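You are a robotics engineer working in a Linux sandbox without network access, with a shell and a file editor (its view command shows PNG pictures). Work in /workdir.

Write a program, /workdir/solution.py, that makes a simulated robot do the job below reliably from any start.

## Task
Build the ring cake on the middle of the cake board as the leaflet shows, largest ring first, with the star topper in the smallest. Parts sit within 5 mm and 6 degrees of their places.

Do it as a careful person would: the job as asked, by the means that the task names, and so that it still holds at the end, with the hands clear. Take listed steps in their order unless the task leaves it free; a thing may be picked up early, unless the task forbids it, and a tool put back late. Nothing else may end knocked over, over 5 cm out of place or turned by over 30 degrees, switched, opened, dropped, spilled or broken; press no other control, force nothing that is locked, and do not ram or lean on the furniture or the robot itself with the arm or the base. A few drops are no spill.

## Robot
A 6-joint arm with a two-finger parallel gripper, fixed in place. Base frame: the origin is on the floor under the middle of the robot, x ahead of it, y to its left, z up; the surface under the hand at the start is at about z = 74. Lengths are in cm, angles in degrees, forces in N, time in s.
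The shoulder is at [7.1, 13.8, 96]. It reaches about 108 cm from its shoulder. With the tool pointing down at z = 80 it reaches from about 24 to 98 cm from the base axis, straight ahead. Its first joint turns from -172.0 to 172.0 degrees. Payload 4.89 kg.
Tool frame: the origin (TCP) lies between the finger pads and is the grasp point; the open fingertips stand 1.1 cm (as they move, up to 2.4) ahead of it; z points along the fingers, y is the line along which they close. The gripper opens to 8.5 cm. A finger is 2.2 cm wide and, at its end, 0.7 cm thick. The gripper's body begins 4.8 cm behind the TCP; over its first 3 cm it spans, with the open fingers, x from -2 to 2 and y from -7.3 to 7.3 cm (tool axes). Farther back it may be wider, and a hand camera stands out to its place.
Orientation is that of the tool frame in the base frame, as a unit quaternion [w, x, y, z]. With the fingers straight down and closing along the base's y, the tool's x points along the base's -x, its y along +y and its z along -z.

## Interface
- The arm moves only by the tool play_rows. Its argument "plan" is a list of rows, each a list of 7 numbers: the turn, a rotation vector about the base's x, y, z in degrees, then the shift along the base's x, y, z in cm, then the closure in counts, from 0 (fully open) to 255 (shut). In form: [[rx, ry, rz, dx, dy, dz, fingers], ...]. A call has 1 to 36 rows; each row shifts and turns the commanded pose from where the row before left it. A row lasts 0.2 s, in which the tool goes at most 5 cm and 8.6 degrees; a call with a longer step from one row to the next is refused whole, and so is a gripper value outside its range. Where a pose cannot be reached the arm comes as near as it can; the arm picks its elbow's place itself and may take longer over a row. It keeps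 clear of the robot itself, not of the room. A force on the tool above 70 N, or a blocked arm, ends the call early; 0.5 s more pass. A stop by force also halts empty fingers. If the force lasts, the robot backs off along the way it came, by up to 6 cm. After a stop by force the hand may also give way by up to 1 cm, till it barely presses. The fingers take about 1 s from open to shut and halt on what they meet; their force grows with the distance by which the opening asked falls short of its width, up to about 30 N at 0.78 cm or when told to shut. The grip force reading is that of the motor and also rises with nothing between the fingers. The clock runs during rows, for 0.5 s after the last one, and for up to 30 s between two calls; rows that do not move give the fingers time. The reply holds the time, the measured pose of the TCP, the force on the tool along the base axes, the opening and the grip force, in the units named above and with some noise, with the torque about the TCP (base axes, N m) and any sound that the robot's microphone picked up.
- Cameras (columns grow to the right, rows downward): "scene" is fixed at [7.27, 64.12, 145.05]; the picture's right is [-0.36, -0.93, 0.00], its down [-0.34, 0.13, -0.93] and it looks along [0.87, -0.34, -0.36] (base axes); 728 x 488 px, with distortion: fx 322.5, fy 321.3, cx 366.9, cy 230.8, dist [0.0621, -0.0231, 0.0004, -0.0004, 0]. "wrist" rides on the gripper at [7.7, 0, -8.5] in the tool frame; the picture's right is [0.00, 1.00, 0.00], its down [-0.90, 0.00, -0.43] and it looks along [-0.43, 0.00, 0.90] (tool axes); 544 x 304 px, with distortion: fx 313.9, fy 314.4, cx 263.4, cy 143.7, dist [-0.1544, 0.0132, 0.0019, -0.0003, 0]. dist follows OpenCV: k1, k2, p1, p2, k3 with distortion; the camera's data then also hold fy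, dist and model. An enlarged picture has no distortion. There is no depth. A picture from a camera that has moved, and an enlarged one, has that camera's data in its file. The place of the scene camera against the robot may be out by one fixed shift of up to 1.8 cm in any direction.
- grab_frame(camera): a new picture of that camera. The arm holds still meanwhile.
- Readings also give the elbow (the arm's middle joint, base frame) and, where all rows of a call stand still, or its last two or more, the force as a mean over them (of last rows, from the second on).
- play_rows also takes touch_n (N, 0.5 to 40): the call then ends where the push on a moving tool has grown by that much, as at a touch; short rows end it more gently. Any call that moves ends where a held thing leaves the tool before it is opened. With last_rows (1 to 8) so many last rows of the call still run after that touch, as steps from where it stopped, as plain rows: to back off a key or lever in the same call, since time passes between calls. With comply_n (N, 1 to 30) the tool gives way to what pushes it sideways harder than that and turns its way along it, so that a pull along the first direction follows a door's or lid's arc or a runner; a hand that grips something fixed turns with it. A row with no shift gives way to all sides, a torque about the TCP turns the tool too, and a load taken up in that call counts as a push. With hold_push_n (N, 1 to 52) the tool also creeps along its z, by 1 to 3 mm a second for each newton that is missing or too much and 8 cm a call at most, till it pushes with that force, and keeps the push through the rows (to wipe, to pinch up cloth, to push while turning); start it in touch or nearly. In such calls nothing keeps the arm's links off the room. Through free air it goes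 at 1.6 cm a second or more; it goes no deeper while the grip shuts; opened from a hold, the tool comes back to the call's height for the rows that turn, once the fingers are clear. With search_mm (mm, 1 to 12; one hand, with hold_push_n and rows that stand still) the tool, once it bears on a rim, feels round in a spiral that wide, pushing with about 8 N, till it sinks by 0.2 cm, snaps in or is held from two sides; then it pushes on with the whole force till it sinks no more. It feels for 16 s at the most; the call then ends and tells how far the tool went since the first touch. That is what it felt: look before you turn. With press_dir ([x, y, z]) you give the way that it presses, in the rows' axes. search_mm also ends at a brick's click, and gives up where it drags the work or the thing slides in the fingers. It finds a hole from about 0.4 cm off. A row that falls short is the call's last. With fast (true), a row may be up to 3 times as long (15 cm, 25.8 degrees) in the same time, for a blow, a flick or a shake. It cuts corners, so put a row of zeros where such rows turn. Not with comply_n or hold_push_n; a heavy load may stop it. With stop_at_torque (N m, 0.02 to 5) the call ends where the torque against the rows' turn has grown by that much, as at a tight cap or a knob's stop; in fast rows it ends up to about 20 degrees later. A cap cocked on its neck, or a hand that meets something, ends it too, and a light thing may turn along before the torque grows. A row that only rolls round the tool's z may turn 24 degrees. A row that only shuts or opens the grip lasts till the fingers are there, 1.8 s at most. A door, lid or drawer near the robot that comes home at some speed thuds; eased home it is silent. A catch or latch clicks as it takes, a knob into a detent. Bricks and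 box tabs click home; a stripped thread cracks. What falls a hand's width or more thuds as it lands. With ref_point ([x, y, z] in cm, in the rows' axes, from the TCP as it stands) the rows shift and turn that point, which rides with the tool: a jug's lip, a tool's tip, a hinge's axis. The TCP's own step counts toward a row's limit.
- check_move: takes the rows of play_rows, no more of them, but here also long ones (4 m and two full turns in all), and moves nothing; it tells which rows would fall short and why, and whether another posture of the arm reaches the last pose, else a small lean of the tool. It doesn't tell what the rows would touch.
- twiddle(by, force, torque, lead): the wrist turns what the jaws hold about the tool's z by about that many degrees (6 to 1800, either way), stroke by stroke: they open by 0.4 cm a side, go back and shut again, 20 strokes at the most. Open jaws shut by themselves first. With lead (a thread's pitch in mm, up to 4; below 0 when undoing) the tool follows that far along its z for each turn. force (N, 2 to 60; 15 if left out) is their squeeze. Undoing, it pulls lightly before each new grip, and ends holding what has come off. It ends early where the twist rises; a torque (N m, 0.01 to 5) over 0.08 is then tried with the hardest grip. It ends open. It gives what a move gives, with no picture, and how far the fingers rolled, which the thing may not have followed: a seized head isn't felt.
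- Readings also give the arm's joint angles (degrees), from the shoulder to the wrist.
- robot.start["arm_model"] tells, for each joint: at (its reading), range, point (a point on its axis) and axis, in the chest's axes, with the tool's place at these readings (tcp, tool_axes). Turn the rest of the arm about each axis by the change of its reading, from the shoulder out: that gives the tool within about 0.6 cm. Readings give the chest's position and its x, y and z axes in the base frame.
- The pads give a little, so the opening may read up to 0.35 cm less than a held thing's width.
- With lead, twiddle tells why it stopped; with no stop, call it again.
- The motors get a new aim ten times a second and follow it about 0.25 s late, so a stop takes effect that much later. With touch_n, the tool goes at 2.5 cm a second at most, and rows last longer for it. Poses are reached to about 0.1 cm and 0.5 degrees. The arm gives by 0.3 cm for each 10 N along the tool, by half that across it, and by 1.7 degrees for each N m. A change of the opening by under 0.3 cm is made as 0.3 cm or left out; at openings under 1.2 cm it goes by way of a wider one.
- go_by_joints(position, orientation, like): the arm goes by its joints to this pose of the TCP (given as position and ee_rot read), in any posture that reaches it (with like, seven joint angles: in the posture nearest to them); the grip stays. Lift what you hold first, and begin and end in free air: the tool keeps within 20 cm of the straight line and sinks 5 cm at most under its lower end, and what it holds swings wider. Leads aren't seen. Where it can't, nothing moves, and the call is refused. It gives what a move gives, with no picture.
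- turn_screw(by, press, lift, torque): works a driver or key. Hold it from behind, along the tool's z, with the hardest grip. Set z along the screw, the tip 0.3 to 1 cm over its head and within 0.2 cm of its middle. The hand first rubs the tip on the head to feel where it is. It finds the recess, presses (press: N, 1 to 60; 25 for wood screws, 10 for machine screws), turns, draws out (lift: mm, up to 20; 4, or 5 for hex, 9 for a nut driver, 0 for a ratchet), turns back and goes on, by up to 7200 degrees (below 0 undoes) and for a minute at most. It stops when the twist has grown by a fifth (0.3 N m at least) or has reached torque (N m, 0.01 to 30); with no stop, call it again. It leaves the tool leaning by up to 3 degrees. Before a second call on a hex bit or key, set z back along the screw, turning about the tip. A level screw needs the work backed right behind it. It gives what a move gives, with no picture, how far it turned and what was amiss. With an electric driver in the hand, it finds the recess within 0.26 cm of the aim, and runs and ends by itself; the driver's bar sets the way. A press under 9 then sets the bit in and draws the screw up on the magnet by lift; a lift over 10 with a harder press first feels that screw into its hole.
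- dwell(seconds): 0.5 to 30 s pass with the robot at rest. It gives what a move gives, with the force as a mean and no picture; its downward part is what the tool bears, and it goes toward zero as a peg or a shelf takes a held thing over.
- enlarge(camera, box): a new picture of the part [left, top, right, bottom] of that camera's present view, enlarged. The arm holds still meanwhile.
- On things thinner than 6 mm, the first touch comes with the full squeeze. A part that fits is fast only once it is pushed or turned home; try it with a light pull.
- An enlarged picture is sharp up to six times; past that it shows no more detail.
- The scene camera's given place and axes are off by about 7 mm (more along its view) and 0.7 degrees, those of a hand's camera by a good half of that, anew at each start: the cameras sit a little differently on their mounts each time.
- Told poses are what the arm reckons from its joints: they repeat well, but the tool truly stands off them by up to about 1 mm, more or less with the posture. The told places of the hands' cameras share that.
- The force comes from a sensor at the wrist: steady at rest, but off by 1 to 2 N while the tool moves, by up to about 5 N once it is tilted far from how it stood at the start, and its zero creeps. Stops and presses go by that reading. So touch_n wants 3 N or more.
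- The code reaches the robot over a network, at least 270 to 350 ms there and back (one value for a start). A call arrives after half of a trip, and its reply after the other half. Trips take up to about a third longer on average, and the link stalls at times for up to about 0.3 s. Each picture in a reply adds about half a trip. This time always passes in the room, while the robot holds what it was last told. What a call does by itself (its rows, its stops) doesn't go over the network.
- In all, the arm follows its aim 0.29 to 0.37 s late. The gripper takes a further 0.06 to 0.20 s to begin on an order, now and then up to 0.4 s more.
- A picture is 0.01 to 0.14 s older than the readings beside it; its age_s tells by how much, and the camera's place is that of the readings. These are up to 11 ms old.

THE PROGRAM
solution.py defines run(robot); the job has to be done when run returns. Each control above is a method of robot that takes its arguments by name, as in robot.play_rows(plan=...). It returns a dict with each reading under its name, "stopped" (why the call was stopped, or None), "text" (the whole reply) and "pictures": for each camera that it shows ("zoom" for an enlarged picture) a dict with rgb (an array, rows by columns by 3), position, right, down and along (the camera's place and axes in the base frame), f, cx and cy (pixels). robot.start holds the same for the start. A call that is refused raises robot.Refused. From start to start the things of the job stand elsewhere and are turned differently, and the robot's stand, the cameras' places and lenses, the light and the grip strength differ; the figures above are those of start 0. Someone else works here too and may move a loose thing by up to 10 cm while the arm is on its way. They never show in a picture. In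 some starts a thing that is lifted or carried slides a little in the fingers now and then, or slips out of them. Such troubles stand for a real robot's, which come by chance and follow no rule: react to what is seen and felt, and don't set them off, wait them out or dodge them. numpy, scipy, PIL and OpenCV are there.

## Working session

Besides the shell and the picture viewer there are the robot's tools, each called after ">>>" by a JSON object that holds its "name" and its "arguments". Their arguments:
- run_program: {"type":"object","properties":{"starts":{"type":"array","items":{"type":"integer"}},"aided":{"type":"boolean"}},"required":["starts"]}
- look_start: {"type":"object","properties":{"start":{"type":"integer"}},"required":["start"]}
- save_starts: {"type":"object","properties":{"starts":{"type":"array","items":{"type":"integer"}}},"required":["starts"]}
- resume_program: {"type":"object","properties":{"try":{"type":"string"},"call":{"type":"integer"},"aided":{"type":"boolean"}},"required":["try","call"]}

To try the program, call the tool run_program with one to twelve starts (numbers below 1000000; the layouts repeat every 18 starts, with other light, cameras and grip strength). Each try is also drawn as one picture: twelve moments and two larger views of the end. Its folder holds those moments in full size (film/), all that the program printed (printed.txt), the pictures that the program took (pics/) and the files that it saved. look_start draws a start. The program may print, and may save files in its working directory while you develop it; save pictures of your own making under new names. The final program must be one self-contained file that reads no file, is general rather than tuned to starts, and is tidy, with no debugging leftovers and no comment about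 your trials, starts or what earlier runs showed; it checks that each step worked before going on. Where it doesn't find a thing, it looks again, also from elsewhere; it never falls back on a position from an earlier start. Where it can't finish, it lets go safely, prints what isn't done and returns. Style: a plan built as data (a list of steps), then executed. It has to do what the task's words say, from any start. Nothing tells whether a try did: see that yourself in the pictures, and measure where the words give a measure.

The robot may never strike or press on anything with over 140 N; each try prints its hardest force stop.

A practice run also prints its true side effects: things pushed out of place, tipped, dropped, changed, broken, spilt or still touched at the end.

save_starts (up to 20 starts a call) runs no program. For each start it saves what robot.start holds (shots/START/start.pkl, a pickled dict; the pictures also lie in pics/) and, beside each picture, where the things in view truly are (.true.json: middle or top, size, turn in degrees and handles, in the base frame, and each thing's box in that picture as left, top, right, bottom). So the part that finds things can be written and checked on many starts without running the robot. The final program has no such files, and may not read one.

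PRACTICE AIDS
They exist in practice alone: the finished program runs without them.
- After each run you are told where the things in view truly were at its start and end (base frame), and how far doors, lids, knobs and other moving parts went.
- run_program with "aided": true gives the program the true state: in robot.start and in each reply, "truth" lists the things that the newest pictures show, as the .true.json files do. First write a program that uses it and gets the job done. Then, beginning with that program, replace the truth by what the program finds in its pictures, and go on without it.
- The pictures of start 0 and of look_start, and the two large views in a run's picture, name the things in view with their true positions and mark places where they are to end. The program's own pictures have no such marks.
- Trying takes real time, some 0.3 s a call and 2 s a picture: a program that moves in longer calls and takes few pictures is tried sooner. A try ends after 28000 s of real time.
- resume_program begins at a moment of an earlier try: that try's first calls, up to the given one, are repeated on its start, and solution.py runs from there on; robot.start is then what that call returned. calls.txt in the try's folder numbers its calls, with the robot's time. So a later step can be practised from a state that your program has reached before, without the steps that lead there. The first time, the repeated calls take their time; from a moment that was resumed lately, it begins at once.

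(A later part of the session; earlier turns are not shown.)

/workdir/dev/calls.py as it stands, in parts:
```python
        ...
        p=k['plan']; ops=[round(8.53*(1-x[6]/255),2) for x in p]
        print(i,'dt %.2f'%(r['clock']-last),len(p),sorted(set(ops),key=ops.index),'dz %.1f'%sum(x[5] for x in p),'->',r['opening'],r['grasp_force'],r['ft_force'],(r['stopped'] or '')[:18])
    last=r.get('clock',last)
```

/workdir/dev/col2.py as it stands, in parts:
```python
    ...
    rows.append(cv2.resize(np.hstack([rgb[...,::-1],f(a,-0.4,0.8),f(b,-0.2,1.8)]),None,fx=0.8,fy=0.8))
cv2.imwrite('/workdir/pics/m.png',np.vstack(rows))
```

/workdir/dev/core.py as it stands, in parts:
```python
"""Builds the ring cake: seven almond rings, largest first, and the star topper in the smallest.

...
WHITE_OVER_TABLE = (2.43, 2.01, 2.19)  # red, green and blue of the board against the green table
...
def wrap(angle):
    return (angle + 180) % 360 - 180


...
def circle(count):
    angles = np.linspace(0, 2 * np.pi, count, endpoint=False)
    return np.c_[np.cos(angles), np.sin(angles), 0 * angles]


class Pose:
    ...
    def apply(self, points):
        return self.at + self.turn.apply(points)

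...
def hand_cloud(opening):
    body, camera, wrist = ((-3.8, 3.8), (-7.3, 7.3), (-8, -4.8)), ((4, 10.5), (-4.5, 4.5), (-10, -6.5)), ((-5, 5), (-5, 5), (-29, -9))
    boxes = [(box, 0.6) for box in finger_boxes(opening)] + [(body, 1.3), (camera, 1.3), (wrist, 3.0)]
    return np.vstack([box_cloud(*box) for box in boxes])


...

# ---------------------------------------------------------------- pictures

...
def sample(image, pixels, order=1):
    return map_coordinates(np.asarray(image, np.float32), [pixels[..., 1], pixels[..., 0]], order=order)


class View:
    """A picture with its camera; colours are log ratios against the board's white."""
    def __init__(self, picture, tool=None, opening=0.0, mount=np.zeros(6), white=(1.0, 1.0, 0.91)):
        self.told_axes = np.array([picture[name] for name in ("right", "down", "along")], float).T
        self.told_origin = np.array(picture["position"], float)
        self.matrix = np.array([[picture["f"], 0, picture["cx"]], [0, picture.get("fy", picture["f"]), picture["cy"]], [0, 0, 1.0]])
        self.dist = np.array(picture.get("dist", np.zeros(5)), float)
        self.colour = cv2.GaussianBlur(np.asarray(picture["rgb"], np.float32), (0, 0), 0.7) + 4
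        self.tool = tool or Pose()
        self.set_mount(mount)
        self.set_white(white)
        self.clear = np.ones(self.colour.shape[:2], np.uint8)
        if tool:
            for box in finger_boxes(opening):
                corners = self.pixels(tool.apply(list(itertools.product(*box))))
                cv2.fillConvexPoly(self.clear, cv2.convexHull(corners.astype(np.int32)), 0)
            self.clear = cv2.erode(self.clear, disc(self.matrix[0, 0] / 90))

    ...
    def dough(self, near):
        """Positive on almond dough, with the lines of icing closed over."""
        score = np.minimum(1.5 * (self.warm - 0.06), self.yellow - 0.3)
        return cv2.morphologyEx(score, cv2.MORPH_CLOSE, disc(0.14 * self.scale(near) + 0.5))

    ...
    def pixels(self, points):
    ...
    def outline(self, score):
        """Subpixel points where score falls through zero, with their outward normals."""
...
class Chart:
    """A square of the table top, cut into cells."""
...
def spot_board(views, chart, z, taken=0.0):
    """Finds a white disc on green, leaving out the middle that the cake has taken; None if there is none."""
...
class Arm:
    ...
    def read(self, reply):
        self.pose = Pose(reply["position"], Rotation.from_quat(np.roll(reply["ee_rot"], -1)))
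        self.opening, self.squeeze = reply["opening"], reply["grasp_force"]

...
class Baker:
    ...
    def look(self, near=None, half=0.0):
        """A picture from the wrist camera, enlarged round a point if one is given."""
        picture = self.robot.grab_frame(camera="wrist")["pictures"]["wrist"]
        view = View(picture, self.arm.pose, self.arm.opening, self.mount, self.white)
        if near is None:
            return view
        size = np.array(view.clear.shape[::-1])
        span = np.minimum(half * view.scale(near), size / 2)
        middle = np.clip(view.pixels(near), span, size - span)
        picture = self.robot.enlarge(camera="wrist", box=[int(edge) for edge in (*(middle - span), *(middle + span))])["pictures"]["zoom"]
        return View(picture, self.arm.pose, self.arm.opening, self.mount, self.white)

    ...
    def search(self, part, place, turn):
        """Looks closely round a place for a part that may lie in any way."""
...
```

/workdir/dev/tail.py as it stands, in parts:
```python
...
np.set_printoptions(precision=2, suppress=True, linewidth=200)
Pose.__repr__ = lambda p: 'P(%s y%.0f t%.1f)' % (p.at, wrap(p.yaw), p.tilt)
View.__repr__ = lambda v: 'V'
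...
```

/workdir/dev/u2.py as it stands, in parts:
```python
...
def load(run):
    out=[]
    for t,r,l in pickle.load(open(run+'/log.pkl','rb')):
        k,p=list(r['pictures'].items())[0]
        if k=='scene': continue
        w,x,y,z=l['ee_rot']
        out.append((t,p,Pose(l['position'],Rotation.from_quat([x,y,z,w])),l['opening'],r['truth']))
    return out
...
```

```bash
cd /workdir && cat > dev/ld.py <<'EOF'
import sys, pickle; sys.path.insert(0,'/workdir/dev')
from core import *
np.set_printoptions(precision=2,suppress=True,linewidth=200,legacy='1.25')
Pose.__repr__ = lambda p: 'P(%s y%.0f t%.1f)' % (p.at, wrap(p.yaw), p.tilt)
DS=[13.2,11.9,10.6,9.3,8.0,6.7,5.4]
def pose(r): return Pose(r['position'],Rotation.from_quat(np.roll(r['ee_rot'],-1)))
def truth(r): return {(int(np.argmin([abs(d-max(t['size'])) for d in DS])) if t['name']=='almond ring' else 7 if t['name']=='star topper' else t['name']):t for t in r.get('truth') or []}
class Log:
    def __init__(s,run):
        s.start,s.calls=pickle.load(open(f'/workdir/runs/{run}/calls.pkl','rb'))
        s.frames=[i+1 for i,(n,k,r) in enumerate(s.calls) if n=='grab_frame' and 'wrist' in r['pictures']]
        s.zooms=[i+1 for i,(n,k,r) in enumerate(s.calls) if n=='enlarge']
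        s.mount,s.white=np.zeros(6),(1,1,.91)
        v=s.view(s.frames[0]); m=spot_board([v],Chart(v.tool.at,30),75.2)
        a=v.pixels(m+10*circle(90)); a=a[sample(v.clear,a,0)>0]
        s.white=np.median([sample(p,a) for p in np.moveaxis(v.colour,2,0)],axis=1)*WHITE_OVER_TABLE
        s.lines=open(f'/workdir/runs/{run}/log.txt').read().split('\n')
        import re
        l=[l for l in s.lines if 'calibrate [] -> None' in l][-1]
        b,m=re.findall(r'\[([^\]]+)\]',l.split('None')[1]); s.board=np.array(b.split(),float); s.mount=np.array(m.split(),float)
    def view(s,i):
        r=s.state(i); return View(list(s.reply(i)['pictures'].values())[-1],pose(r),r['opening'],s.mount,s.white)
    def rgb(s,i): return np.ascontiguousarray(list(s.reply(i)['pictures'].values())[-1]['rgb'],np.uint8)
    def reply(s,i): return s.calls[i-1][2]
    def state(s,i): return next((c[2] for c in s.calls[:i][::-1] if 'position' in c[2]),s.start)
    def truth(s,i):
        t=truth(s.start)
        for c in s.calls[:i]: t.update(truth(c[2]))
        return t
    def inspections(s): return [int(l.split()[0]) for l in s.lines if 'inspect_cake [] -> None' in l]
def save(name,imgs,cols=2,w=None):
    h=max(i.shape[0] for i in imgs); ww=max(i.shape[1] for i in imgs)
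    imgs=[np.pad(i,((0,h-i.shape[0]),(0,ww-i.shape[1]),(0,0))) for i in imgs]
    imgs+= [imgs[0]*0]*(-len(imgs)%cols)
    m=np.vstack([np.hstack(imgs[k:k+cols]) for k in range(0,len(imgs),cols)])
    if w: m=cv2.resize(m,(w,int(m.shape[0]*w/m.shape[1])),interpolation=cv2.INTER_AREA)
    cv2.imwrite('/workdir/pics/'+name,m[...,::-1])
EOF
cat > dev/v2.py <<'EOF'
from ld import *
L=Log(sys.argv[1]); imgs=[]
for c in map(int,sys.argv[2:]):
    for i in (c-3,c):
        v=L.view(i); im=L.rgb(i).copy()
        p,n=v.outline(v.dough(L.board))
        for u,w in np.round(p).astype(int): im[w,u]=(255,0,255)
        imgs.append(im)
print(imgs[0].shape, L.inspections())
save('v2.png',imgs,2,1400)
EOF
cd dev && python v2.py 018_start7 181 && cp ../pics/v2.png ../pics/v2a.png && python v2.py 018_start14 325 2>/dev/null; grep "inspect_cake \[\] ->" ../runs/018_start14/log.txt ../runs/018_start1/log.txt | cut -d: -f2-
```

```text
(307, 544, 3) [84, 109, 151, 181, 213, 249, 284, 320, 354, 389, 423, 455, 489, 549, 584, 622, 664, 724, 794, 872, 923, 951]
(304, 544, 3) [89, 133, 165, 195, 225, 263, 295, 323]
 89   177   inspect_cake [] -> None 0:0.14
133   260   inspect_cake [] -> None 0:0.11 1:0.05
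165   321   inspect_cake [] -> None 0:0.16 1:0.25 2:0.05
195   378   inspect_cake [] -> None 0:0.12 1:0.26 2:0.02 3:0.06
225   435   inspect_cake [] -> None 0:0.14 1:0.30 2:0.20 3:0.10 4:0.16
263   505   inspect_cake [] -> None 0:0.13 1:0.25 2:0.30 3:0.12 4:0.14 5:0.09
295   566   inspect_cake [] -> None 0:0.12 1:0.20 2:0.24 3:0.06 4:0.12 5:0.14 6:0.10
323   625   inspect_cake [] -> None 0:0.12 1:0.33 2:0.16 3:0.12 4:0.20 5:0.27 6:0.12 7:0.05
115   230   inspect_cake [] -> None 0:0.11
159   314   inspect_cake [] -> None 0:0.05 1:0.13
190   373   inspect_cake [] -> None 0:0.08 1:0.31 2:0.03
224   438   inspect_cake [] -> None 0:0.08 1:0.28 2:0.07 3:0.07
256   499   inspect_cake [] -> None 0:0.06 1:0.24 2:0.24 3:0.04 4:0.03
290   564   inspect_cake [] -> None 0:0.10 1:0.12 2:0.21 3:0.04 4:0.08 5:0.13
323   627   inspect_cake [] -> None 0:0.10 1:0.21 2:0.17 3:0.16 4:0.08 5:0.09 6:0.24
345   667   inspect_cake [] -> None 0:0.13 1:0.12 2:0.18 3:0.08 4:0.06 5:0.62 6:0.52
371   720   inspect_cake [] -> None 0:0.09 1:0.12 2:0.23 3:0.12 4:0.07 5:0.81
401   777   inspect_cake [] -> None 0:0.09 1:0.13 2:0.26 3:0.12 4:0.33 5:0.11
432   835   inspect_cake [] -> None 0:0.07 1:0.11 2:0.19 3:0.11 4:0.33 5:0.14 6:0.15
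459   891   inspect_cake [] -> None 0:0.08 1:0.28 2:0.21 3:0.12 4:0.27 5:0.34 6:0.14 7:0.15
```

View /workdir/pics/v2a.png

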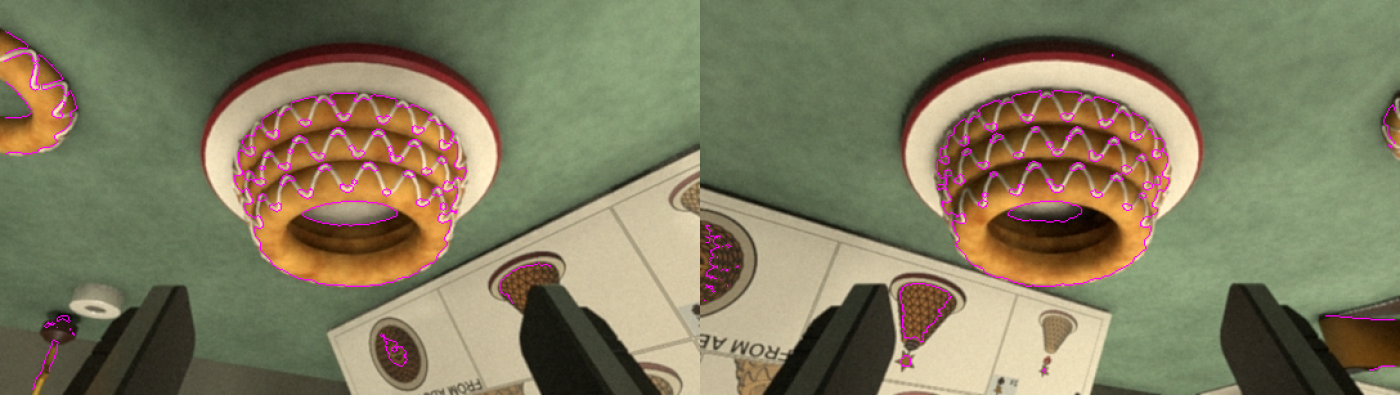

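```bash
cd /workdir && F() { cut -c1-170 runs/018_start$1/log.txt | grep -v "choose_seat\|> release\|> bring\| fit \[\|locate_board\|> inspect\|> put_on\|> build" | awk -v a=$2 -v b=$3 '$1>=a && $1<=b' | sed 's/  */ /g; s/Grip(tool=//; s/, width.*//'; }; F 7 200 500 | awk '/truth/{if(last==$4 && ++n>0){hold=$0;next}} {if(hold)print hold; hold=""; last=(/truth/?$4:""); print}' | cut -c1-130
```

```text
200 385 truth 3 [68.3, -6.7, 77.2] yaw 93.0 tilt 0
201 385 measure_held [] -> True ((3, P([ 0.11 -3.54 1.82] y-0 t1.5)), P([68.28 -6.5 77.23] y0 t1.3), 8.7)
202 389 truth 3 [79.2, -17.3, 81.6] yaw 94.0 tilt 2
204 394 truth 3 [79.3, -17.2, 80.4] yaw 94.0 tilt 0
204 394 lower [P([ 79.17 -17.13 80.3 ] y0 t0.0), 1.3] -> True (P([ 79.23 -17.1 80.44] y0 t0.1), 8.4)
213 407 inspect_cake [] -> None 0:0.14 1:0.45 2:0.28 3:0.16
213 407 > take [3, 2.5]
213 407 choose_grip [3] -> P([-0.94 -3.51 1.94] y-15 t0.0)
231 442 truth 3 [79.3, -17.1, 80.4] yaw 93.0 tilt 0
234 446 truth 3 [79.3, -17.2, 80.4] yaw 93.0 tilt 0
234 446 pinch [2.05, 5] -> None (1.4649999999999996, 1.79, 8.7)
235 448 truth 3 [79.3, -17.2, 82.9] yaw 93.0 tilt 0
235 448 > park []
236 452 truth 3 [75.9, -34.5, 77.7] yaw 93.0 tilt 0
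237 452 measure_held [] -> True ((3, P([0.07 3.67 1.85] y-15 t0.6)), P([ 75.88 -34.39 77.71] y0 t0.8), 8.2)
238 454 truth 3 [76.0, -34.5, 77.7] yaw 93.0 tilt 1
240 462 truth 3 [75.9, -34.6, 74.8] yaw 93.0 tilt 0
240 462 lower [P([ 75.89 -34.4 74.6 ] y0 t0.0), 3.0] -> True (P([ 75.88 -34.46 74.75] y0 t0.3), 8.8)
241 464 truth 3 [75.9, -34.6, 74.7] yaw 93.0 tilt 0
249 477 inspect_cake [] -> None 0:0.24 1:0.25 2:0.05
249 477 > take [3, 2.5]
249 477 choose_grip [3] -> P([-1.82 -3.14 1.94] y-30 t0.0)
257 494 truth 3 [76.0, -34.5, 74.7] yaw 93.0 tilt 0
268 512 pinch [2.05, 5] -> None (1.5399999999999998, 1.83, 9.0)
269 514 truth 3 [76.0, -34.5, 77.2] yaw 93.0 tilt 0
271 516 truth 3 [76.5, -32.0, 77.2] yaw 93.0 tilt 0
271 516 measure_held [] -> True ((3, P([0.02 3.69 1.98] y-30 t1.5)), P([ 76.45 -31.94 77.21] y0 t1.5), 8.8)
272 520 truth 3 [79.3, -17.2, 81.6] yaw 93.0 tilt 1
275 526 truth 3 [79.2, -17.3, 80.4] yaw 93.0 tilt 0
275 526 lower [P([ 79.21 -17.13 80.3 ] y0 t0.0), 1.3] -> True (P([ 79.19 -17.21 80.29] y0 t0.3), 8.9)
284 540 inspect_cake [] -> None 0:0.22 1:0.42 2:0.23 3:0.11
284 540 > take [3, 2.5]
284 540 choose_grip [3] -> P([-0.94 -3.51 1.94] y-15 t0.0)
298 568 truth 3 [79.2, -17.2, 80.4] yaw 93.0 tilt 0
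305 580 pinch [2.05, 5] -> None (1.4899999999999998, 1.79, 8.0)
306 582 truth 3 [79.3, -17.2, 83.0] yaw 93.0 tilt 0
306 582 > park []
307 586 truth 3 [76.0, -34.4, 77.7] yaw 93.0 tilt 0
308 586 measure_held [] -> True ((3, P([0.06 3.73 1.8 ] y-15 t1.1)), P([ 75.97 -34.23 77.67] y0 t1.0), 8.8)
309 588 truth 3 [76.2, -34.5, 77.7] yaw 93.0 tilt 1
311 596 truth 3 [76.2, -34.7, 74.7] yaw 93.0 tilt 0
311 596 lower [P([ 76.14 -34.4 74.6 ] y0 t0.0), 3.0] -> True (P([ 76.13 -34.51 74.75] y0 t0.1), 7.8)
320 611 inspect_cake [] -> None 0:0.14 1:0.39 2:0.11
320 611 > take [2, 2.5]
320 611 choose_grip [2] -> P([-1.11 -4.15 1.94] y-15 t0.0)
336 642 truth 2 [79.2, -17.1, 78.9] yaw 57.0 tilt 0
339 647 truth 2 [79.1, -17.1, 78.9] yaw 58.0 tilt 0
340 649 pinch [2.05, 6] -> None (1.1799999999999995, 1.64, 12.2)
341 651 truth 2 [79.1, -17.1, 81.4] yaw 58.0 tilt 0
341 651 > park []
342 656 truth 2 [66.8, -3.5, 77.7] yaw 58.0 tilt 0
343 656 measure_held [] -> True ((2, P([-0.05 4.25 1.83] y-15 t2.8)), P([66.86 -3.48 77.65] y0 t2.5), 11.7)
344 657 truth 2 [66.8, -3.4, 77.7] yaw 58.0 tilt 3
345 665 truth 2 [66.9, -3.4, 74.8] yaw 58.0 tilt 0
345 665 lower [P([66.89 -3.4 74.6 ] y0 t0.0), 3.0] -> True (P([66.91 -3.42 74.52] y0 t0.4), 11.6)
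346 666 truth 2 [66.9, -3.4, 74.7] yaw 58.0 tilt 0
354 680 inspect_cake [] -> None 0:0.09 1:0.04
354 680 > take [2, 2.5]
354 680 choose_grip [2] -> P([0. 4.3 1.94] y0 t0.0)
371 712 truth 2 [67.0, -3.5, 74.7] yaw 59.0 tilt 0
371 712 pinch [2.05, 6] -> None (1.5649999999999997, 1.83, 10.5)
372 714 truth 2 [67.0, -3.4, 77.2] yaw 59.0 tilt 0
373 716 truth 2 [68.7, -5.4, 77.2] yaw 59.0 tilt 0
374 716 measure_held [] -> True ((2, P([-0.05 -4.26 1.79] y0 t0.3)), P([68.73 -5.33 77.17] y-0 t0.2), 9.5)
375 720 truth 2 [79.2, -17.3, 80.1] yaw 59.0 tilt 0
379 727 truth 2 [79.1, -17.3, 78.9] yaw 59.0 tilt 0
379 727 lower [P([ 79.18 -17.12 78.8 ] y0 t0.0), 1.3] -> True (P([ 79.18 -17.17 78.91] y0 t0.3), 9.3)
380 728 !! stopped in row 1: the force on the tool passed its limit at 70 N (the readings are from after the stop); the commanded 
380 728 truth cake board [78.9, -17.1, 74.6] yaw -96.0 tilt 0
380 728 truth 0 [78.8, -17.0, 75.9] yaw 7.0 tilt 0
380 728 truth 1 [76.6, -14.7, 77.4] yaw 51.0 tilt 0
380 728 truth 2 [78.1, -17.1, 78.9] yaw 30.0 tilt 0
381 730 truth 2 [78.6, -17.2, 78.9] yaw 35.0 tilt 0
389 743 inspect_cake [] -> None 0:0.20 1:0.15 2:0.31
389 743 > take [2, 1.3]
389 743 choose_grip [2] -> P([-1.11 -4.15 1.94] y-15 t0.0)
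405 774 truth 2 [78.7, -17.2, 78.9] yaw 35.0 tilt 0
408 779 truth 2 [78.6, -17.2, 78.9] yaw 35.0 tilt 0
410 783 pinch [2.05, 6] -> None (1.4649999999999996, 1.76, 9.0)
411 784 truth 2 [78.6, -17.1, 80.2] yaw 36.0 tilt 1
412 786 truth 2 [78.9, -17.0, 80.2] yaw 36.0 tilt 0
414 791 truth 1 [76.6, -14.7, 77.5] yaw 51.0 tilt 0
414 791 truth 2 [78.9, -17.0, 78.9] yaw 36.0 tilt 0
414 791 lower [P([ 78.99 -16.97 78.8 ] y0 t0.0), 1.3] -> True (P([ 78.99 -16.93 78.86] y0 t0.6), 8.4)
415 792 truth 1 [76.6, -14.7, 77.4] yaw 51.0 tilt 0
423 805 inspect_cake [] -> None 0:0.18 1:0.16 2:0.13
423 805 > take [3, 2.5]
423 805 choose_grip [3] -> P([-1.82 -3.14 1.94] y-30 t0.0)
431 822 truth 3 [76.2, -34.6, 74.7] yaw 93.0 tilt 0
440 837 truth 3 [76.2, -34.5, 74.7] yaw 94.0 tilt 0
440 837 pinch [2.05, 5] -> None (1.5399999999999996, 1.83, 8.6)
441 839 truth 3 [76.2, -34.5, 77.2] yaw 94.0 tilt 0
442 840 truth 3 [76.6, -31.9, 77.3] yaw 94.0 tilt 0
443 840 measure_held [] -> True ((3, P([-0.02 3.68 1.93] y-30 t1.8)), P([ 76.57 -31.84 77.28] y0 t1.9), 8.2)
444 845 truth 3 [79.0, -17.1, 81.6] yaw 94.0 tilt 2
446 850 truth 1 [76.6, -14.7, 77.5] yaw 51.0 tilt 0
446 850 truth 3 [79.0, -17.1, 80.4] yaw 94.0 tilt 0
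446 850 lower [P([ 78.99 -16.99 80.3 ] y0 t0.0), 1.3] -> True (P([ 79.04 -16.99 80.35] y0 t0.1), 8.6)
455 863 inspect_cake [] -> None 0:0.17 1:0.17 2:0.19 3:0.08
455 863 > take [4, 2.5]
455 863 choose_grip [4] -> P([0.76 2.83 1.94] y-15 t0.0)
472 896 pinch [2.1, 4] -> None (1.5900000000000003, 1.91, 10.5)
473 898 truth 4 [60.8, -21.5, 77.2] yaw 125.0 tilt 0
474 900 truth 4 [64.9, -20.6, 77.2] yaw 125.0 tilt 0
475 900 measure_held [] -> True ((4, P([ 0.03 -2.79 1.88] y-15 t1.6)), P([ 64.93 -20.42 77.17] y-0 t1.4), 10.1)
476 904 truth 4 [78.9, -17.1, 83.1] yaw 125.0 tilt 1
479 907 truth 4 [79.0, -17.2, 83.1] yaw 125.0 tilt 2
480 911 truth 1 [76.6, -14.7, 77.5] yaw 51.0 tilt 1
480 911 truth 2 [78.9, -17.0, 78.9] yaw 36.0 tilt 1
480 911 truth 3 [79.0, -17.1, 80.4] yaw 94.0 tilt 1
480 911 truth 4 [79.0, -17.3, 81.9] yaw 125.0 tilt 1
480 911 lower [P([ 78.97 -16.99 81.8 ] y0 t0.0), 1.3] -> True (P([ 79.05 -17.11 81.79] y-0 t0.4), 8.7)
481 912 truth 1 [76.7, -14.8, 77.7] yaw 51.0 tilt 6
481 912 truth 2 [79.0, -17.1, 78.8] yaw 36.0 tilt 6
481 912 truth 3 [79.3, -17.4, 80.3] yaw 94.0 tilt 6
481 912 truth 4 [79.3, -17.6, 81.8] yaw 125.0 tilt 6
482 914 truth 1 [76.8, -14.9, 78.0] yaw 51.0 tilt 15
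482 914 truth 2 [79.2, -17.4, 78.6] yaw 36.0 tilt 15
482 914 truth 3 [79.6, -17.8, 80.0] yaw 93.0 tilt 15
482 914 truth 4 [79.6, -17.7, 81.6] yaw 125.0 tilt 15
489 925 inspect_cake [] -> None 0:0.19 1:0.93 2:0.65 3:0.28 4:0.77
489 925 > take [4, 2.5]
489 925 choose_grip [4] -> P([-2.38 -1.76 2.09] y-45 t10.0)
497 943 truth 4 [79.5, -17.7, 81.6] yaw 125.0 tilt 15
499 946 truth 1 [76.4, -14.6, 77.4] yaw 54.0 tilt 0
499 946 truth 2 [79.0, -15.9, 78.9] yaw 47.0 tilt 0
499 946 truth 3 [78.9, -12.2, 80.4] yaw 152.0 tilt 0
499 946 truth 4 [79.3, -17.3, 81.5] yaw 141.0 tilt 18
```

```bash
cd /workdir && cat > dev/v3.py <<'EOF'
from ld import *
L=Log(sys.argv[1])
for r in sys.argv[2:]:
    a,b=map(int,r.split('-'))
    for i in range(a,b+1):
        n,k,r=L.calls[i-1]
        if 'position' in r: print(i,n,len(k.get('plan',[])),k.get('touch_n',''),'ask %.2f'%(8.53*(1-k['plan'][-1][6]/255)) if 'plan' in k else '',r['position'],r['ft_force'],r['wrist_torque'],r['opening'],r['grasp_force'],(r['stopped'] or '')[:60])
EOF
cd dev; python v3.py 018_start7 377-382 274-277 414-415; python - <<'EOF'
from ld import *
L=Log('018_start7')
print(L.reply(380)['text'][:900])
for run in ('018_start7','018_start14','018_start1','018_start3','018_start11','018_start0'):
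    L=Log(run)
    print(run,L.board,[ (r['position'][2],r['ft_force'][2]) for n,k,r in L.calls[:16] if k.get('touch_n')])
EOF
```

```text
377 play_rows 1  ask 1.56 [79.12, -12.77, 81.92] [0.0, 0.4, -0.4] [-0.02, 0.0, -0.01] 1.83 10.3 
378 play_rows 1  ask 1.56 [79.07, -12.88, 81.79] [0.1, 0.6, -0.3] [-0.06, 0.03, 0.01] 1.83 9.8 
379 play_rows 17 3.0 ask 1.56 [79.08, -12.9, 80.66] [0.0, 0.5, 1.3] [-0.05, 0.02, 0.0] 1.87 9.3 stopped in row 15: the force on the tool changed by as much 
380 play_rows 1  ask 2.87 [79.13, -12.87, 80.55] [0.4, 1.1, -0.3] [-0.17, 0.06, 0.01] 2.65 0.9 stopped in row 1: the force on the tool passed its limit at 
381 play_rows 1  ask 2.87 [79.09, -12.91, 80.66] [0.2, 0.3, 0.0] [-0.03, 0.04, 0.01] 2.85 0.0 
382 play_rows 4  ask 2.87 [79.12, -12.9, 83.67] [-0.1, 0.3, -0.4] [-0.05, -0.03, -0.02] 2.85 0.2 
274 play_rows 1  ask 1.54 [77.4, -20.32, 83.68] [0.0, 0.4, 0.1] [-0.08, -0.01, -0.01] 1.83 8.2 
275 play_rows 18 3.0 ask 1.54 [77.34, -20.35, 82.35] [0.2, 0.2, 2.3] [-0.02, 0.0, -0.02] 1.83 8.9 stopped in row 17: the force on the tool changed by as much 
276 play_rows 1  ask 2.83 [77.35, -20.35, 82.35] [-0.2, 0.1, 1.6] [0.0, -0.03, 0.0] 2.81 0.1 
277 play_rows 4  ask 2.83 [77.33, -20.21, 85.32] [0.1, 0.3, 0.8] [-0.04, 0.02, -0.01] 2.81 0.1 
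414 play_rows 17 3.0 ask 1.46 [77.84, -21.08, 80.76] [0.4, 0.5, 0.4] [-0.1, 0.05, -0.01] 1.76 8.4 stopped in row 15: the force on the tool changed by as much 
415 play_rows 1  ask 2.76 [77.84, -21.08, 80.76] [0.2, 0.5, 0.6] [-0.07, 0.04, 0.0] 2.81 0.0 
clock: 728.5
position: [79.13, -12.87, 80.55]
ee_rot: [0.004, -0.004, 1.0, -0.005]
ft_force: [0.4, 1.1, -0.3]
mean force: [-0.13, 0.7, 6.46]
wrist_torque: [-0.17, 0.06, 0.01]
opening: 2.65
grasp_force: 0.9
joint angles: [-20.2, 44.9, 0.0, 78.3, 123.7, 90.4, -20.6]
elbow: [34.4, -9.7, 126.1]
joints allow a turn about the tool's z of: [190.0, -150.0]
chest position: [0.02, 0.0, 96.02]
chest axes: [[1.0, 0.0, -0.0003], [0.0, 1.0, 0.0], [0.0003, 0.0, 1.0]]
stops so far: 1, the hardest at 70 N
stopped in row 1: the force on the tool passed its limit at 70 N (the readings are from after the stop); the commanded pose is now the measured one
018_start7 [ 79.14 -17.12  75.05] [(77.53, 0.4), (77.5, 0.6)]
018_start14 [71.19 -7.38 75.14] [(77.56, -0.3), (77.59, -0.3)]
018_start1 [ 90.16 -18.1   75.3 ] [(77.75, 1.0), (77.75, 1.0)]
018_start3 [ 40.33 -58.71  75.1 ] [(77.55, -0.3), (77.55, -0.5)]
018_start11 [ 40.37 -51.64  75.12] [(77.55, 3.0), (77.57, 0.8)]
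018_start0 [ 75.04 -17.93  75.12] [(77.56, -0.1), (77.57, 0.2)]
```

```bash
cd /workdir/dev && grep -n "truth [01] \|lower\|release\|!!" ../runs/010_start14/log.txt | cut -c1-140 | head -24; python - <<'EOF'
import pickle
s,c=pickle.load(open('/workdir/runs/010_start14/calls.pkl','rb'))
for i,(n,k,r) in enumerate(c[:90],1):
    if k.get('touch_n') or (i>1 and c[i-2][1].get('touch_n') and 'position' in r): print(i,len(k['plan']),r['position'],r['ft_force'],r['opening'],r['grasp_force'],(r['stopped'] or '')[:50])
EOF
cd ..; F() { cut -c1-170 runs/018_start$1/log.txt | grep -v "choose_seat\|> release\|> bring\| fit \[\|locate_board\|> inspect\|> put_on\|> build" | awk -v a=$2 -v b=$3 '$1>=a && $1<=b' | sed 's/  */ /g; s/Grip(tool=//; s/, width.*//'; }; F 1 310 400 | cut -c1-130
```

```text
310 605 truth 6 [78.5, -11.8, 77.2] yaw -166.0 tilt 0
311 605 measure_held [] -> True ((6, P([ 0.02 -0.04 1.43] y0 t0.5)), P([ 78.45 -11.91 77.5 ] y-0 t0.6), 1.2)
312 609 truth 6 [90.3, -18.0, 86.1] yaw -166.0 tilt 0
314 614 truth 6 [90.3, -18.0, 85.0] yaw -165.0 tilt 0
314 614 lower [P([ 90.18 -18.07 85.05] y0 t0.0), 1.3] -> True (P([ 90.2 -18.06 85.14] y-0 t0.3), 1.1)
315 615 truth 6 [90.3, -18.0, 84.9] yaw -165.0 tilt 0
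323 627 inspect_cake [] -> None 0:0.10 1:0.21 2:0.17 3:0.16 4:0.08 5:0.09 6:0.24
323 627 > take [6, 1.3]
323 627 choose_grip [6] -> P([0. 0. 1.61] y-15 t0.0)
331 644 pinch [5.35, 1] -> None (5.35, 5.31, 1.2)
332 645 truth 6 [90.2, -18.0, 86.2] yaw -165.0 tilt 0
333 647 truth 6 [90.0, -17.9, 86.2] yaw -165.0 tilt 0
335 648 truth 6 [90.0, -18.0, 86.2] yaw -165.0 tilt 1
336 653 truth 3 [90.1, -17.9, 80.4] yaw 96.0 tilt 0
336 653 truth 4 [90.2, -17.6, 81.9] yaw 93.0 tilt 0
336 653 truth 5 [90.6, -18.7, 83.3] yaw 23.0 tilt 0
336 653 truth 6 [90.4, -18.1, 84.9] yaw -156.0 tilt 1
336 653 lower [P([ 90.19 -18.06 85.05] y0 t0.0), 1.3] -> True (P([ 90.17 -18.07 84.72] y0 t0.5), 0.2)
337 654 truth 5 [90.6, -18.7, 83.4] yaw 23.0 tilt 0
337 654 truth 6 [90.5, -18.1, 84.9] yaw -156.0 tilt 0
345 667 inspect_cake [] -> None 0:0.13 1:0.12 2:0.18 3:0.08 4:0.06 5:0.62 6:0.52
345 667 > take [6, 2.5]
345 667 choose_grip [6] -> P([0. 0. 1.61] y-15 t0.0)
353 683 truth 6 [90.5, -18.2, 84.9] yaw -155.0 tilt 0
357 690 pinch [5.35, 1] -> None (5.25, 5.25, 1.4)
358 692 truth 6 [90.5, -18.2, 87.4] yaw -155.0 tilt 0
358 692 > park []
359 696 truth 6 [79.3, -29.6, 77.8] yaw -155.0 tilt 0
360 696 truth 6 [79.3, -29.5, 77.8] yaw -155.0 tilt 0
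360 696 measure_held [] -> True ((6, P([ 0.2 -0.03 1.42] y-15 t0.9)), P([ 79.26 -29.62 78.07] y0 t1.0), 1.5)
361 698 truth 6 [79.4, -29.5, 77.5] yaw -156.0 tilt 1
362 706 truth 6 [79.4, -29.6, 74.8] yaw -155.0 tilt 0
362 706 lower [P([ 79.4 -29.61 74.85] y0 t0.0), 3.0] -> True (P([ 79.42 -29.65 74.82] y-0 t0.2), 1.3)
363 707 truth 6 [79.5, -29.6, 74.7] yaw -155.0 tilt 0
371 720 inspect_cake [] -> None 0:0.09 1:0.12 2:0.23 3:0.12 4:0.07 5:0.81
371 720 > take [5, 1.3]
371 720 choose_grip [5] -> P([-0.56 -2.08 1.93] y-15 t0.0)
379 737 truth 5 [90.6, -18.6, 83.4] yaw 23.0 tilt 0
388 754 pinch [2.3, 3] -> None (1.7900000000000005, 2.05, 14.3)
389 755 truth 5 [90.6, -18.6, 84.7] yaw 23.0 tilt 0
390 757 truth 5 [90.2, -17.9, 84.7] yaw 23.0 tilt 0
392 762 truth 5 [90.2, -17.9, 83.4] yaw 23.0 tilt 0
392 762 lower [P([ 90.18 -18.05 83.55] y0 t0.0), 1.3] -> True (P([ 90.19 -18.05 83.57] y0 t0.1), 14.3)grep: ../runs/010_start14/log.txt: No such file or directory
Traceback (most recent call last):
  File "<stdin>", line 2, in <module>
FileNotFoundError: [Errno 2] No such file or directory: '/workdir/runs/010_start14/calls.pkl'
```

```bash
cd /workdir/dev && python v3.py 018_start1 332-338 314-315; ls ../runs/010_start14; grep -n "truth\|lower\|!!" ../runs/010_start14/printed.txt | cut -c1-140 | head -40
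```

```text
332 play_rows 3  ask 5.35 [90.38, -18.08, 87.96] [0.1, 0.5, -0.6] [-0.05, 0.03, 0.02] 5.31 1.3 
333 play_rows 3  ask 5.35 [90.17, -17.98, 87.97] [0.3, 0.3, -0.5] [-0.03, 0.05, 0.03] 5.31 1.8 
335 play_rows 1  ask 5.35 [90.2, -18.09, 87.93] [0.1, 0.7, -0.3] [-0.09, 0.03, 0.02] 5.31 0.7 
336 play_rows 17 3.0 ask 5.35 [90.17, -18.07, 86.32] [-0.3, 0.4, -0.2] [-0.06, -0.01, 0.01] 5.31 0.2 stopped in row 17: the force on the tool changed by as much 
337 play_rows 1  ask 6.31 [90.21, -18.05, 86.39] [0.2, 0.5, -0.2] [-0.06, 0.05, 0.01] 6.34 0.0 
338 play_rows 3  ask 6.31 [90.24, -18.07, 89.43] [-0.1, 0.6, -0.7] [-0.09, 0.01, 0.0] 6.34 0.1 
314 play_rows 18 3.0 ask 5.12 [90.21, -18.02, 86.57] [0.0, 0.7, 0.2] [-0.1, 0.02, 0.03] 5.18 1.1 stopped in row 16: the force on the tool changed by as much 
315 play_rows 1  ask 6.18 [90.21, -18.02, 86.6] [0.0, 0.6, 0.6] [-0.08, 0.02, 0.03] 6.21 0.0 
calls.txt
film
film.png
pics
printed.txt
solution.py
```

```bash
cd /workdir; F() { cut -c1-170 runs/018_start$1/log.txt | grep -v "choose_\|> release\|> bring\| fit \[\|locate_board\|> inspect\|> put_on\|> build\|survey" | awk -v a=$2 -v b=$3 '$1>=a && $1<=b' | sed 's/  */ /g; s/Grip(tool=//; s/, width.*//; s/; the commanded.*//'; }; for c in 250 404 526 618 762 1239; do F 0 $((c-4)) $((c+1)) | cut -c1-130 | grep -v "let_go"; echo; done; for c in 346 1203; do F 3 $((c-4)) $((c+1)) | cut -c1-130| grep -v "let_go"; echo; done;  F 11 243 250 | cut -c1-130
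```

```text
249 478 truth 3 [63.1, -1.5, 74.7] yaw 95.0 tilt 0
249 478 pinch [2.05, 5] -> None (1.5149999999999997, 1.79, 9.0)
250 480 !! stopped in row 5: the held thing left the tool
250 480 truth 3 [63.2, -1.4, 74.7] yaw 95.0 tilt 0
250 480 MISHAP in play: stopped in row 5: the held thing left the tool

403 769 pinch [2.1, 4] -> None (1.6400000000000003, 1.92, 8.4)
404 771 !! stopped in row 5: the held thing left the tool
404 771 truth 4 [58.6, -20.6, 74.7] yaw 109.0 tilt 0
404 771 MISHAP in play: stopped in row 5: the held thing left the tool

524 1003 pinch [2.05, 6] -> None (1.5399999999999996, 1.84, 9.0)
525 1005 truth 2 [62.6, -33.7, 77.2] yaw 63.0 tilt 0
526 1007 !! stopped in row 6: the held thing left the tool
526 1007 truth 2 [64.0, -31.9, 74.7] yaw 63.0 tilt 0
526 1007 MISHAP in play: stopped in row 6: the held thing left the tool

616 1174 pinch [2.05, 6] -> None (1.3649999999999995, 1.68, 8.6)
617 1176 truth 2 [75.0, -18.0, 81.4] yaw 63.0 tilt 1
617 1176 > park []
618 1178 !! stopped in row 8: the held thing left the tool
618 1178 truth 2 [70.3, -24.0, 77.3] yaw 70.0 tilt 32
618 1178 MISHAP in play: stopped in row 8: the held thing left the tool

760 1438 pinch [2.05, 5] -> None (1.4649999999999999, 1.76, 9.2)
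761 1440 truth 3 [75.1, -17.9, 82.9] yaw 93.0 tilt 0
761 1440 > park []
762 1444 !! stopped in row 14: the held thing left the tool
762 1444 truth 3 [76.0, -32.2, 74.7] yaw 87.0 tilt 0
762 1444 MISHAP in play: stopped in row 14: the held thing left the tool

1235 2354 pinch [2.1, 4] -> None (1.6150000000000004, 1.89, 8.3)
1236 2356 truth 4 [61.0, -27.7, 77.3] yaw 108.0 tilt 0
1237 2358 truth 4 [63.3, -26.2, 77.2] yaw 108.0 tilt 0
1238 2358 truth 4 [63.2, -26.2, 77.2] yaw 108.0 tilt 0
1238 2358 measure_held [] -> True ((4, P([0.03 2.98 1.87] y-30 t0.8)), P([ 63.24 -26.07 77.24] y0 t0.4), 8.7)
1239 2360 !! stopped in row 5: the held thing left the tool
1239 2360 truth 4 [64.6, -25.1, 74.7] yaw 107.0 tilt 0
1239 2360 MISHAP in play: stopped in row 5: the held thing left the tool

345 645 truth 3 [23.4, -63.0, 74.8] yaw 59.0 tilt 0
345 645 pinch [2.05, 5] -> None (1.7249999999999996, 1.8, 11.4)
346 646 !! stopped in row 1: the held thing left the tool
346 646 truth 3 [23.4, -63.1, 74.9] yaw 59.0 tilt 2
346 646 MISHAP in play: stopped in row 1: the held thing left the tool
346 646 > park []
347 648 truth 3 [23.0, -63.1, 74.7] yaw 59.0 tilt 0
347 648 MISHAP in check_hold: the part slipped out of the fingers

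1202 2219 pinch [5.35, 1] -> None (4.725000000000001, 4.8, 2.1)
1203 2220 !! stopped in row 3: the held thing left the tool
1203 2220 truth 6 [25.1, -61.9, 74.7] yaw 138.0 tilt 0
1203 2220 MISHAP in play: stopped in row 3: the held thing left the tool

243 465 truth 1 [32.3, -51.8, 76.6] yaw -82.0 tilt 19
243 465 truth 2 [39.6, -51.8, 78.2] yaw 36.0 tilt 27
246 471 truth 2 [39.5, -51.8, 78.2] yaw 36.0 tilt 27
247 472 truth 1 [32.3, -51.8, 76.6] yaw -82.0 tilt 18
248 474 truth 1 [32.3, -51.8, 76.5] yaw -82.0 tilt 18
248 474 pinch [2.05, 6] -> None (1.2899999999999994, 1.57, 14.9)
249 475 !! stopped in row 3: the held thing left the tool
249 475 truth 2 [39.0, -51.8, 78.2] yaw 35.0 tilt 27
249 475 MISHAP in play: stopped in row 3: the held thing left the tool
249 475 > let_go []
```

```bash
cd /workdir; cat > dev/F.sh <<'EOF'
#!/bin/bash
# usage: F.sh run a b [extra grep -v]
cut -c1-200 /workdir/runs/$1/log.txt | grep -v "choose_\|> release\|> bring\| fit \[\|locate_board\|> inspect\|> put_on\|> build\|survey \[\] -\|${4:-zzzz}" | awk -v a=$2 -v b=$3 '$1>=a && $1<=b' | sed -E 's/ +/ /g; s/^ ?([0-9]+) [0-9]+/\1/; s/; the commanded.*//; s/([0-9]\.[0-9]{2})[0-9]+/\1/g; s/\[\] -> //; s/-> (None|True) //' | cut -c1-125
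EOF
chmod +x dev/F.sh; dev/F.sh 018_start11 130 243; grep measure_held runs/018_start0/log.txt | sed -E 's/.*\(\(([0-9]), P\(\[([^]]*)\] y[-0-9]* t([0-9.]*).*/\1 \2 t\3/; s/ +/ /g' | tr '\n' ';'
```

```text
136 pinch [2.05, 6] (1.38, 1.65, 10.7)
137 truth 2 [21.3, -56.0, 77.3] yaw 32.0 tilt 0
138 truth 2 [25.0, -55.2, 77.2] yaw 32.0 tilt 0
139 measure_held True ((2, P([0.03 4.28 1.91] y-75 t0.9)), P([ 25.02 -55.18 77.19] y-0 t1.0), 11.0)
140 truth 2 [40.4, -51.7, 80.3] yaw 32.0 tilt 1
142 truth 2 [40.4, -51.7, 78.9] yaw 32.0 tilt 0
142 lower [P([ 40.42 -51.68 78.87] y0 t0.0), 1.3] (P([ 40.43 -51.7 78.96] y0 t0.3), 10.8)
151 inspect_cake None 0:0.23 1:0.38 2:0.03
151 > take [2, 2.5]
163 truth 2 [40.5, -51.7, 78.9] yaw 32.0 tilt 0
167 truth 2 [40.4, -51.6, 78.9] yaw 33.0 tilt 0
168 pinch [2.05, 6] (1.53, 1.85, 14.8)
169 truth 2 [40.5, -51.6, 81.4] yaw 33.0 tilt 0
169 > park []
170 truth 2 [22.5, -55.3, 77.7] yaw 33.0 tilt 0
171 truth 2 [22.6, -55.3, 77.7] yaw 33.0 tilt 0
171 measure_held True ((2, P([-0.13 4.38 1.94] y-60 t1.1)), P([ 22.64 -55.34 77.57] y0 t1.2), 14.9)
172 truth 2 [22.5, -55.4, 77.8] yaw 33.0 tilt 1
173 truth 2 [22.5, -55.3, 77.8] yaw 33.0 tilt 1
174 truth 2 [22.5, -55.3, 74.8] yaw 33.0 tilt 0
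174 lower [P([ 22.61 -55.39 74.67] y0 t0.0), 3.0] (P([ 22.63 -55.39 74.66] y-0 t0.1), 14.2)
175 truth 2 [22.5, -55.4, 74.7] yaw 33.0 tilt 0
183 inspect_cake None 0:0.18 1:0.03
183 > take [2, 2.5]
206 pinch [2.05, 6] (1.38, 1.65, 11.1)
207 truth 2 [22.5, -55.4, 77.2] yaw 33.0 tilt 0
208 truth 2 [25.0, -54.9, 77.2] yaw 33.0 tilt 0
209 measure_held True ((2, P([0.07 4.31 1.93] y-75 t0.9)), P([ 24.98 -54.83 77.14] y-0 t0.9), 10.8)
210 truth 2 [40.4, -51.8, 80.3] yaw 33.0 tilt 1
212 truth 2 [40.4, -51.8, 78.9] yaw 32.0 tilt 0
212 lower [P([ 40.41 -51.65 78.87] y0 t0.0), 1.3] (P([ 40.44 -51.71 78.88] y-0 t0.4), 10.7)
213 truth cake board [40.1, -51.6, 74.6] yaw -136.0 tilt 0
213 truth 0 [40.0, -51.5, 75.9] yaw -44.0 tilt 0
213 truth 1 [32.7, -51.9, 77.2] yaw -81.0 tilt 5
213 truth 2 [40.0, -51.4, 78.0] yaw 41.0 tilt 24
214 truth 1 [32.7, -51.9, 76.6] yaw -82.0 tilt 19
214 truth 2 [40.1, -51.5, 78.2] yaw 43.0 tilt 27
221 inspect_cake None 0:0.16 1:0.31 2:0.92
221 > take [2, 1.3]
229 truth 1 [32.6, -51.9, 76.6] yaw -82.0 tilt 19
229 truth 2 [40.0, -51.6, 78.2] yaw 42.0 tilt 27
231 truth 1 [32.5, -51.9, 76.6] yaw -82.0 tilt 19
231 truth 2 [39.9, -51.6, 78.2] yaw 40.0 tilt 27
235 truth 1 [32.4, -51.9, 76.6] yaw -82.0 tilt 19
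235 truth 2 [39.8, -51.7, 78.2] yaw 39.0 tilt 27
239 truth 1 [32.4, -51.8, 76.6] yaw -82.0 tilt 19
239 truth 2 [39.7, -51.7, 78.2] yaw 38.0 tilt 27
243 truth 1 [32.3, -51.8, 76.6] yaw -82.0 tilt 19
243 truth 2 [39.6, -51.8, 78.2] yaw 36.0 tilt 27
0 -0.18 5.67 2.13 t1.2;1 -0.03 4.98 1.98 t1.0;2 0.01 -4.21 2.03 t0.4;2 0.12 4.39 1.98 t1.5;2 -0.03 4.37 1.92 t0.8;2 0.07 4.43 1.99 t0.5;2 -0.08 4.42 1.98 t0.9;3 0.1 -3.55 1.85 t0.8;3 0.07 3.69 1.9 t0.8;2 0.1 4.39 1.93 t1.2;2 -0.01 4.38 2.03 t0.7;2 -0.81 4.32 2.42 t22.4;3 -0.05 3.68 1.88 t0.7;2 -0.1 4.35 1.59 t4.4;2 -0.16 -4.23 2.04 t1.1;3 0.08 3.74 1.93 t1.1;4 0.04 -2.93 1.93 t1.0;5 0.08 2.23 1.88 t1.5;5 0.08 2.34 1.73 t2.1;4 0.04 3. 1.88 t1.9;3 -0.03 3.65 1.89 t1.2;2 -0.07 4.35 1.98 t1.7;2 -0.15 -4.31 1.88 t0.5;2 -0.08 4.3 1.96 t1.4;2 -0.18 -4.29 2.07 t1.5;3 0.01 -3.58 1.81 t1.2;4 0.03 2.98 1.87 t0.8;3 -0.02 3.63 1.92 t1.5;3 0.01 -3.53 1.84 t1.5;4 0.06 2.99 1.83 t0.9;4 0.05 3.07 1.86 t1.1;4 0.03 2.96 1.81 t1.0;3 -0.01 3.61 1.86 t1.4;2 -0.08 4.31 1.96 t1.1;2 -0.19 -4.28 1.96 t0.9;3 -0.05 -3.61 1.79 t0.3;4 0.03 3.09 1.94 t0.7;5 0.1 2.21 1.82 t2.2;5 0.05 -2.17 1.95 t0.7;
```

```bash
cd /workdir/dev; cat > v4.py <<'EOF'
from ld import *
import re
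rows=[]
for run in sys.argv[1:]:
    L=Log(run); part=None
    for l in L.lines:
        m=re.search(r'> take \[(\d)',l)
        if m: part=int(m.group(1))
        if ' lower [' in l and l.count('1.3]') and 0<part<7:
            i=int(l.split()[0]); r=L.reply(i); r2=L.reply(i+1); t0=L.truth(i-1); t1=L.truth(i); t2=L.truth(i+2)
            low=L.board[2]+1.5*part
            tip=pose(r).apply(hand_cloud(r['opening']))[:,2].min()
            d=lambda a,b:np.linalg.norm(np.subtract(a[part-1]['centre'],b[part-1]['centre']))
            rows.append((tip-low,run[4:],i,part,r['ft_force'][2],r['opening'],r['grasp_force'],'T' if r['stopped'] else '-',r2.get('mean force',[0,0,0])[2],r2['position'][2]-r['position'][2],d(t0,t1),d(t1,t2)))
rows.sort()
print(len(rows))
for k,r in enumerate(rows):
    if k<22 or max(r[-2:])>0.15: print('gap %.2f %s@%d part %d Fz %.1f op %.2f grip %.1f %s meanF %.1f dz %.2f moved %.1f %.1f'%r)
EOF
python v4.py 018_start{0,1,3,7,11,14}
```

```text
68
gap -0.13 start1@336 part 6 Fz -0.2 op 5.31 grip 0.2 T meanF -0.3 dz 0.07 moved 0.9 0.1
gap -0.11 start3@894 part 6 Fz -0.3 op 5.24 grip 0.7 T meanF -0.3 dz 0.02 moved 0.0 0.0
gap -0.07 start3@1256 part 6 Fz 0.0 op 5.32 grip 1.3 T meanF 0.2 dz 0.01 moved 0.0 0.0
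gap -0.04 start3@926 part 6 Fz -0.6 op 5.16 grip 1.9 T meanF -0.5 dz 0.03 moved 0.0 0.0
gap -0.02 start1@423 part 6 Fz -0.1 op 5.25 grip 1.8 T meanF 0.0 dz 0.04 moved 0.0 0.0
gap -0.00 start0@1616 part 3 Fz 0.4 op 1.89 grip 8.2 T meanF 0.1 dz 0.00 moved 0.0 0.0
gap 0.03 start14@286 part 6 Fz 0.2 op 5.28 grip 1.1 T meanF 0.7 dz 0.02 moved 0.0 0.0
gap 0.04 start3@184 part 2 Fz -0.7 op 1.80 grip 9.9 T meanF -0.8 dz 0.00 moved 0.0 0.0
gap 0.07 start14@186 part 3 Fz 0.3 op 1.88 grip 7.1 T meanF 0.5 dz 0.00 moved 0.0 0.0
gap 0.07 start0@1686 part 5 Fz 1.3 op 1.95 grip 8.7 T meanF 0.7 dz -0.12 moved 0.0 0.0
gap 0.07 start7@379 part 2 Fz 1.3 op 1.87 grip 9.3 T meanF 6.5 dz -0.11 moved 0.0 3.7
gap 0.07 start0@1585 part 2 Fz 1.5 op 1.79 grip 7.4 T meanF 1.2 dz 0.00 moved 0.0 0.0
gap 0.07 start0@221 part 2 Fz 0.4 op 1.84 grip 9.2 T meanF 0.6 dz 0.00 moved 0.0 0.0
gap 0.08 start1@181 part 2 Fz 1.3 op 1.82 grip 14.6 T meanF 0.5 dz -0.01 moved 0.0 0.0
gap 0.08 start1@215 part 3 Fz 0.9 op 1.79 grip 16.2 T meanF 0.6 dz -0.01 moved 0.0 0.0
gap 0.09 start14@156 part 2 Fz 0.2 op 1.85 grip 8.9 T meanF 0.3 dz -0.01 moved 0.0 0.1
gap 0.09 start1@314 part 6 Fz 0.2 op 5.18 grip 1.1 T meanF 0.4 dz 0.03 moved 0.0 0.0
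gap 0.09 start3@473 part 3 Fz 0.6 op 1.76 grip 9.3 T meanF 0.2 dz 0.00 moved 0.0 0.0
gap 0.09 start0@855 part 2 Fz 1.8 op 1.76 grip 10.2 T meanF 0.9 dz 0.00 moved 0.0 0.0
gap 0.10 start0@379 part 3 Fz 0.2 op 1.84 grip 8.4 T meanF -0.0 dz -0.01 moved 0.0 0.0
gap 0.10 start1@247 part 4 Fz 1.1 op 1.89 grip 17.2 T meanF 0.6 dz 0.00 moved 0.0 0.0
gap 0.10 start0@915 part 4 Fz 1.2 op 1.92 grip 8.5 T meanF 0.7 dz 0.00 moved 0.0 0.0
gap 0.11 start7@480 part 4 Fz 0.8 op 1.87 grip 8.7 T meanF 0.4 dz -0.01 moved 0.0 1.0
gap 0.11 start11@212 part 2 Fz 0.9 op 1.65 grip 10.7 T meanF 0.8 dz -0.04 moved 0.0 7.7
gap 0.16 start3@543 part 5 Fz 1.1 op 2.04 grip 9.3 T meanF 0.3 dz 0.00 moved 0.0 0.7
gap 0.17 start3@217 part 3 Fz -1.0 op 1.88 grip 5.0 T meanF -1.2 dz -0.04 moved 0.0 1.4
```

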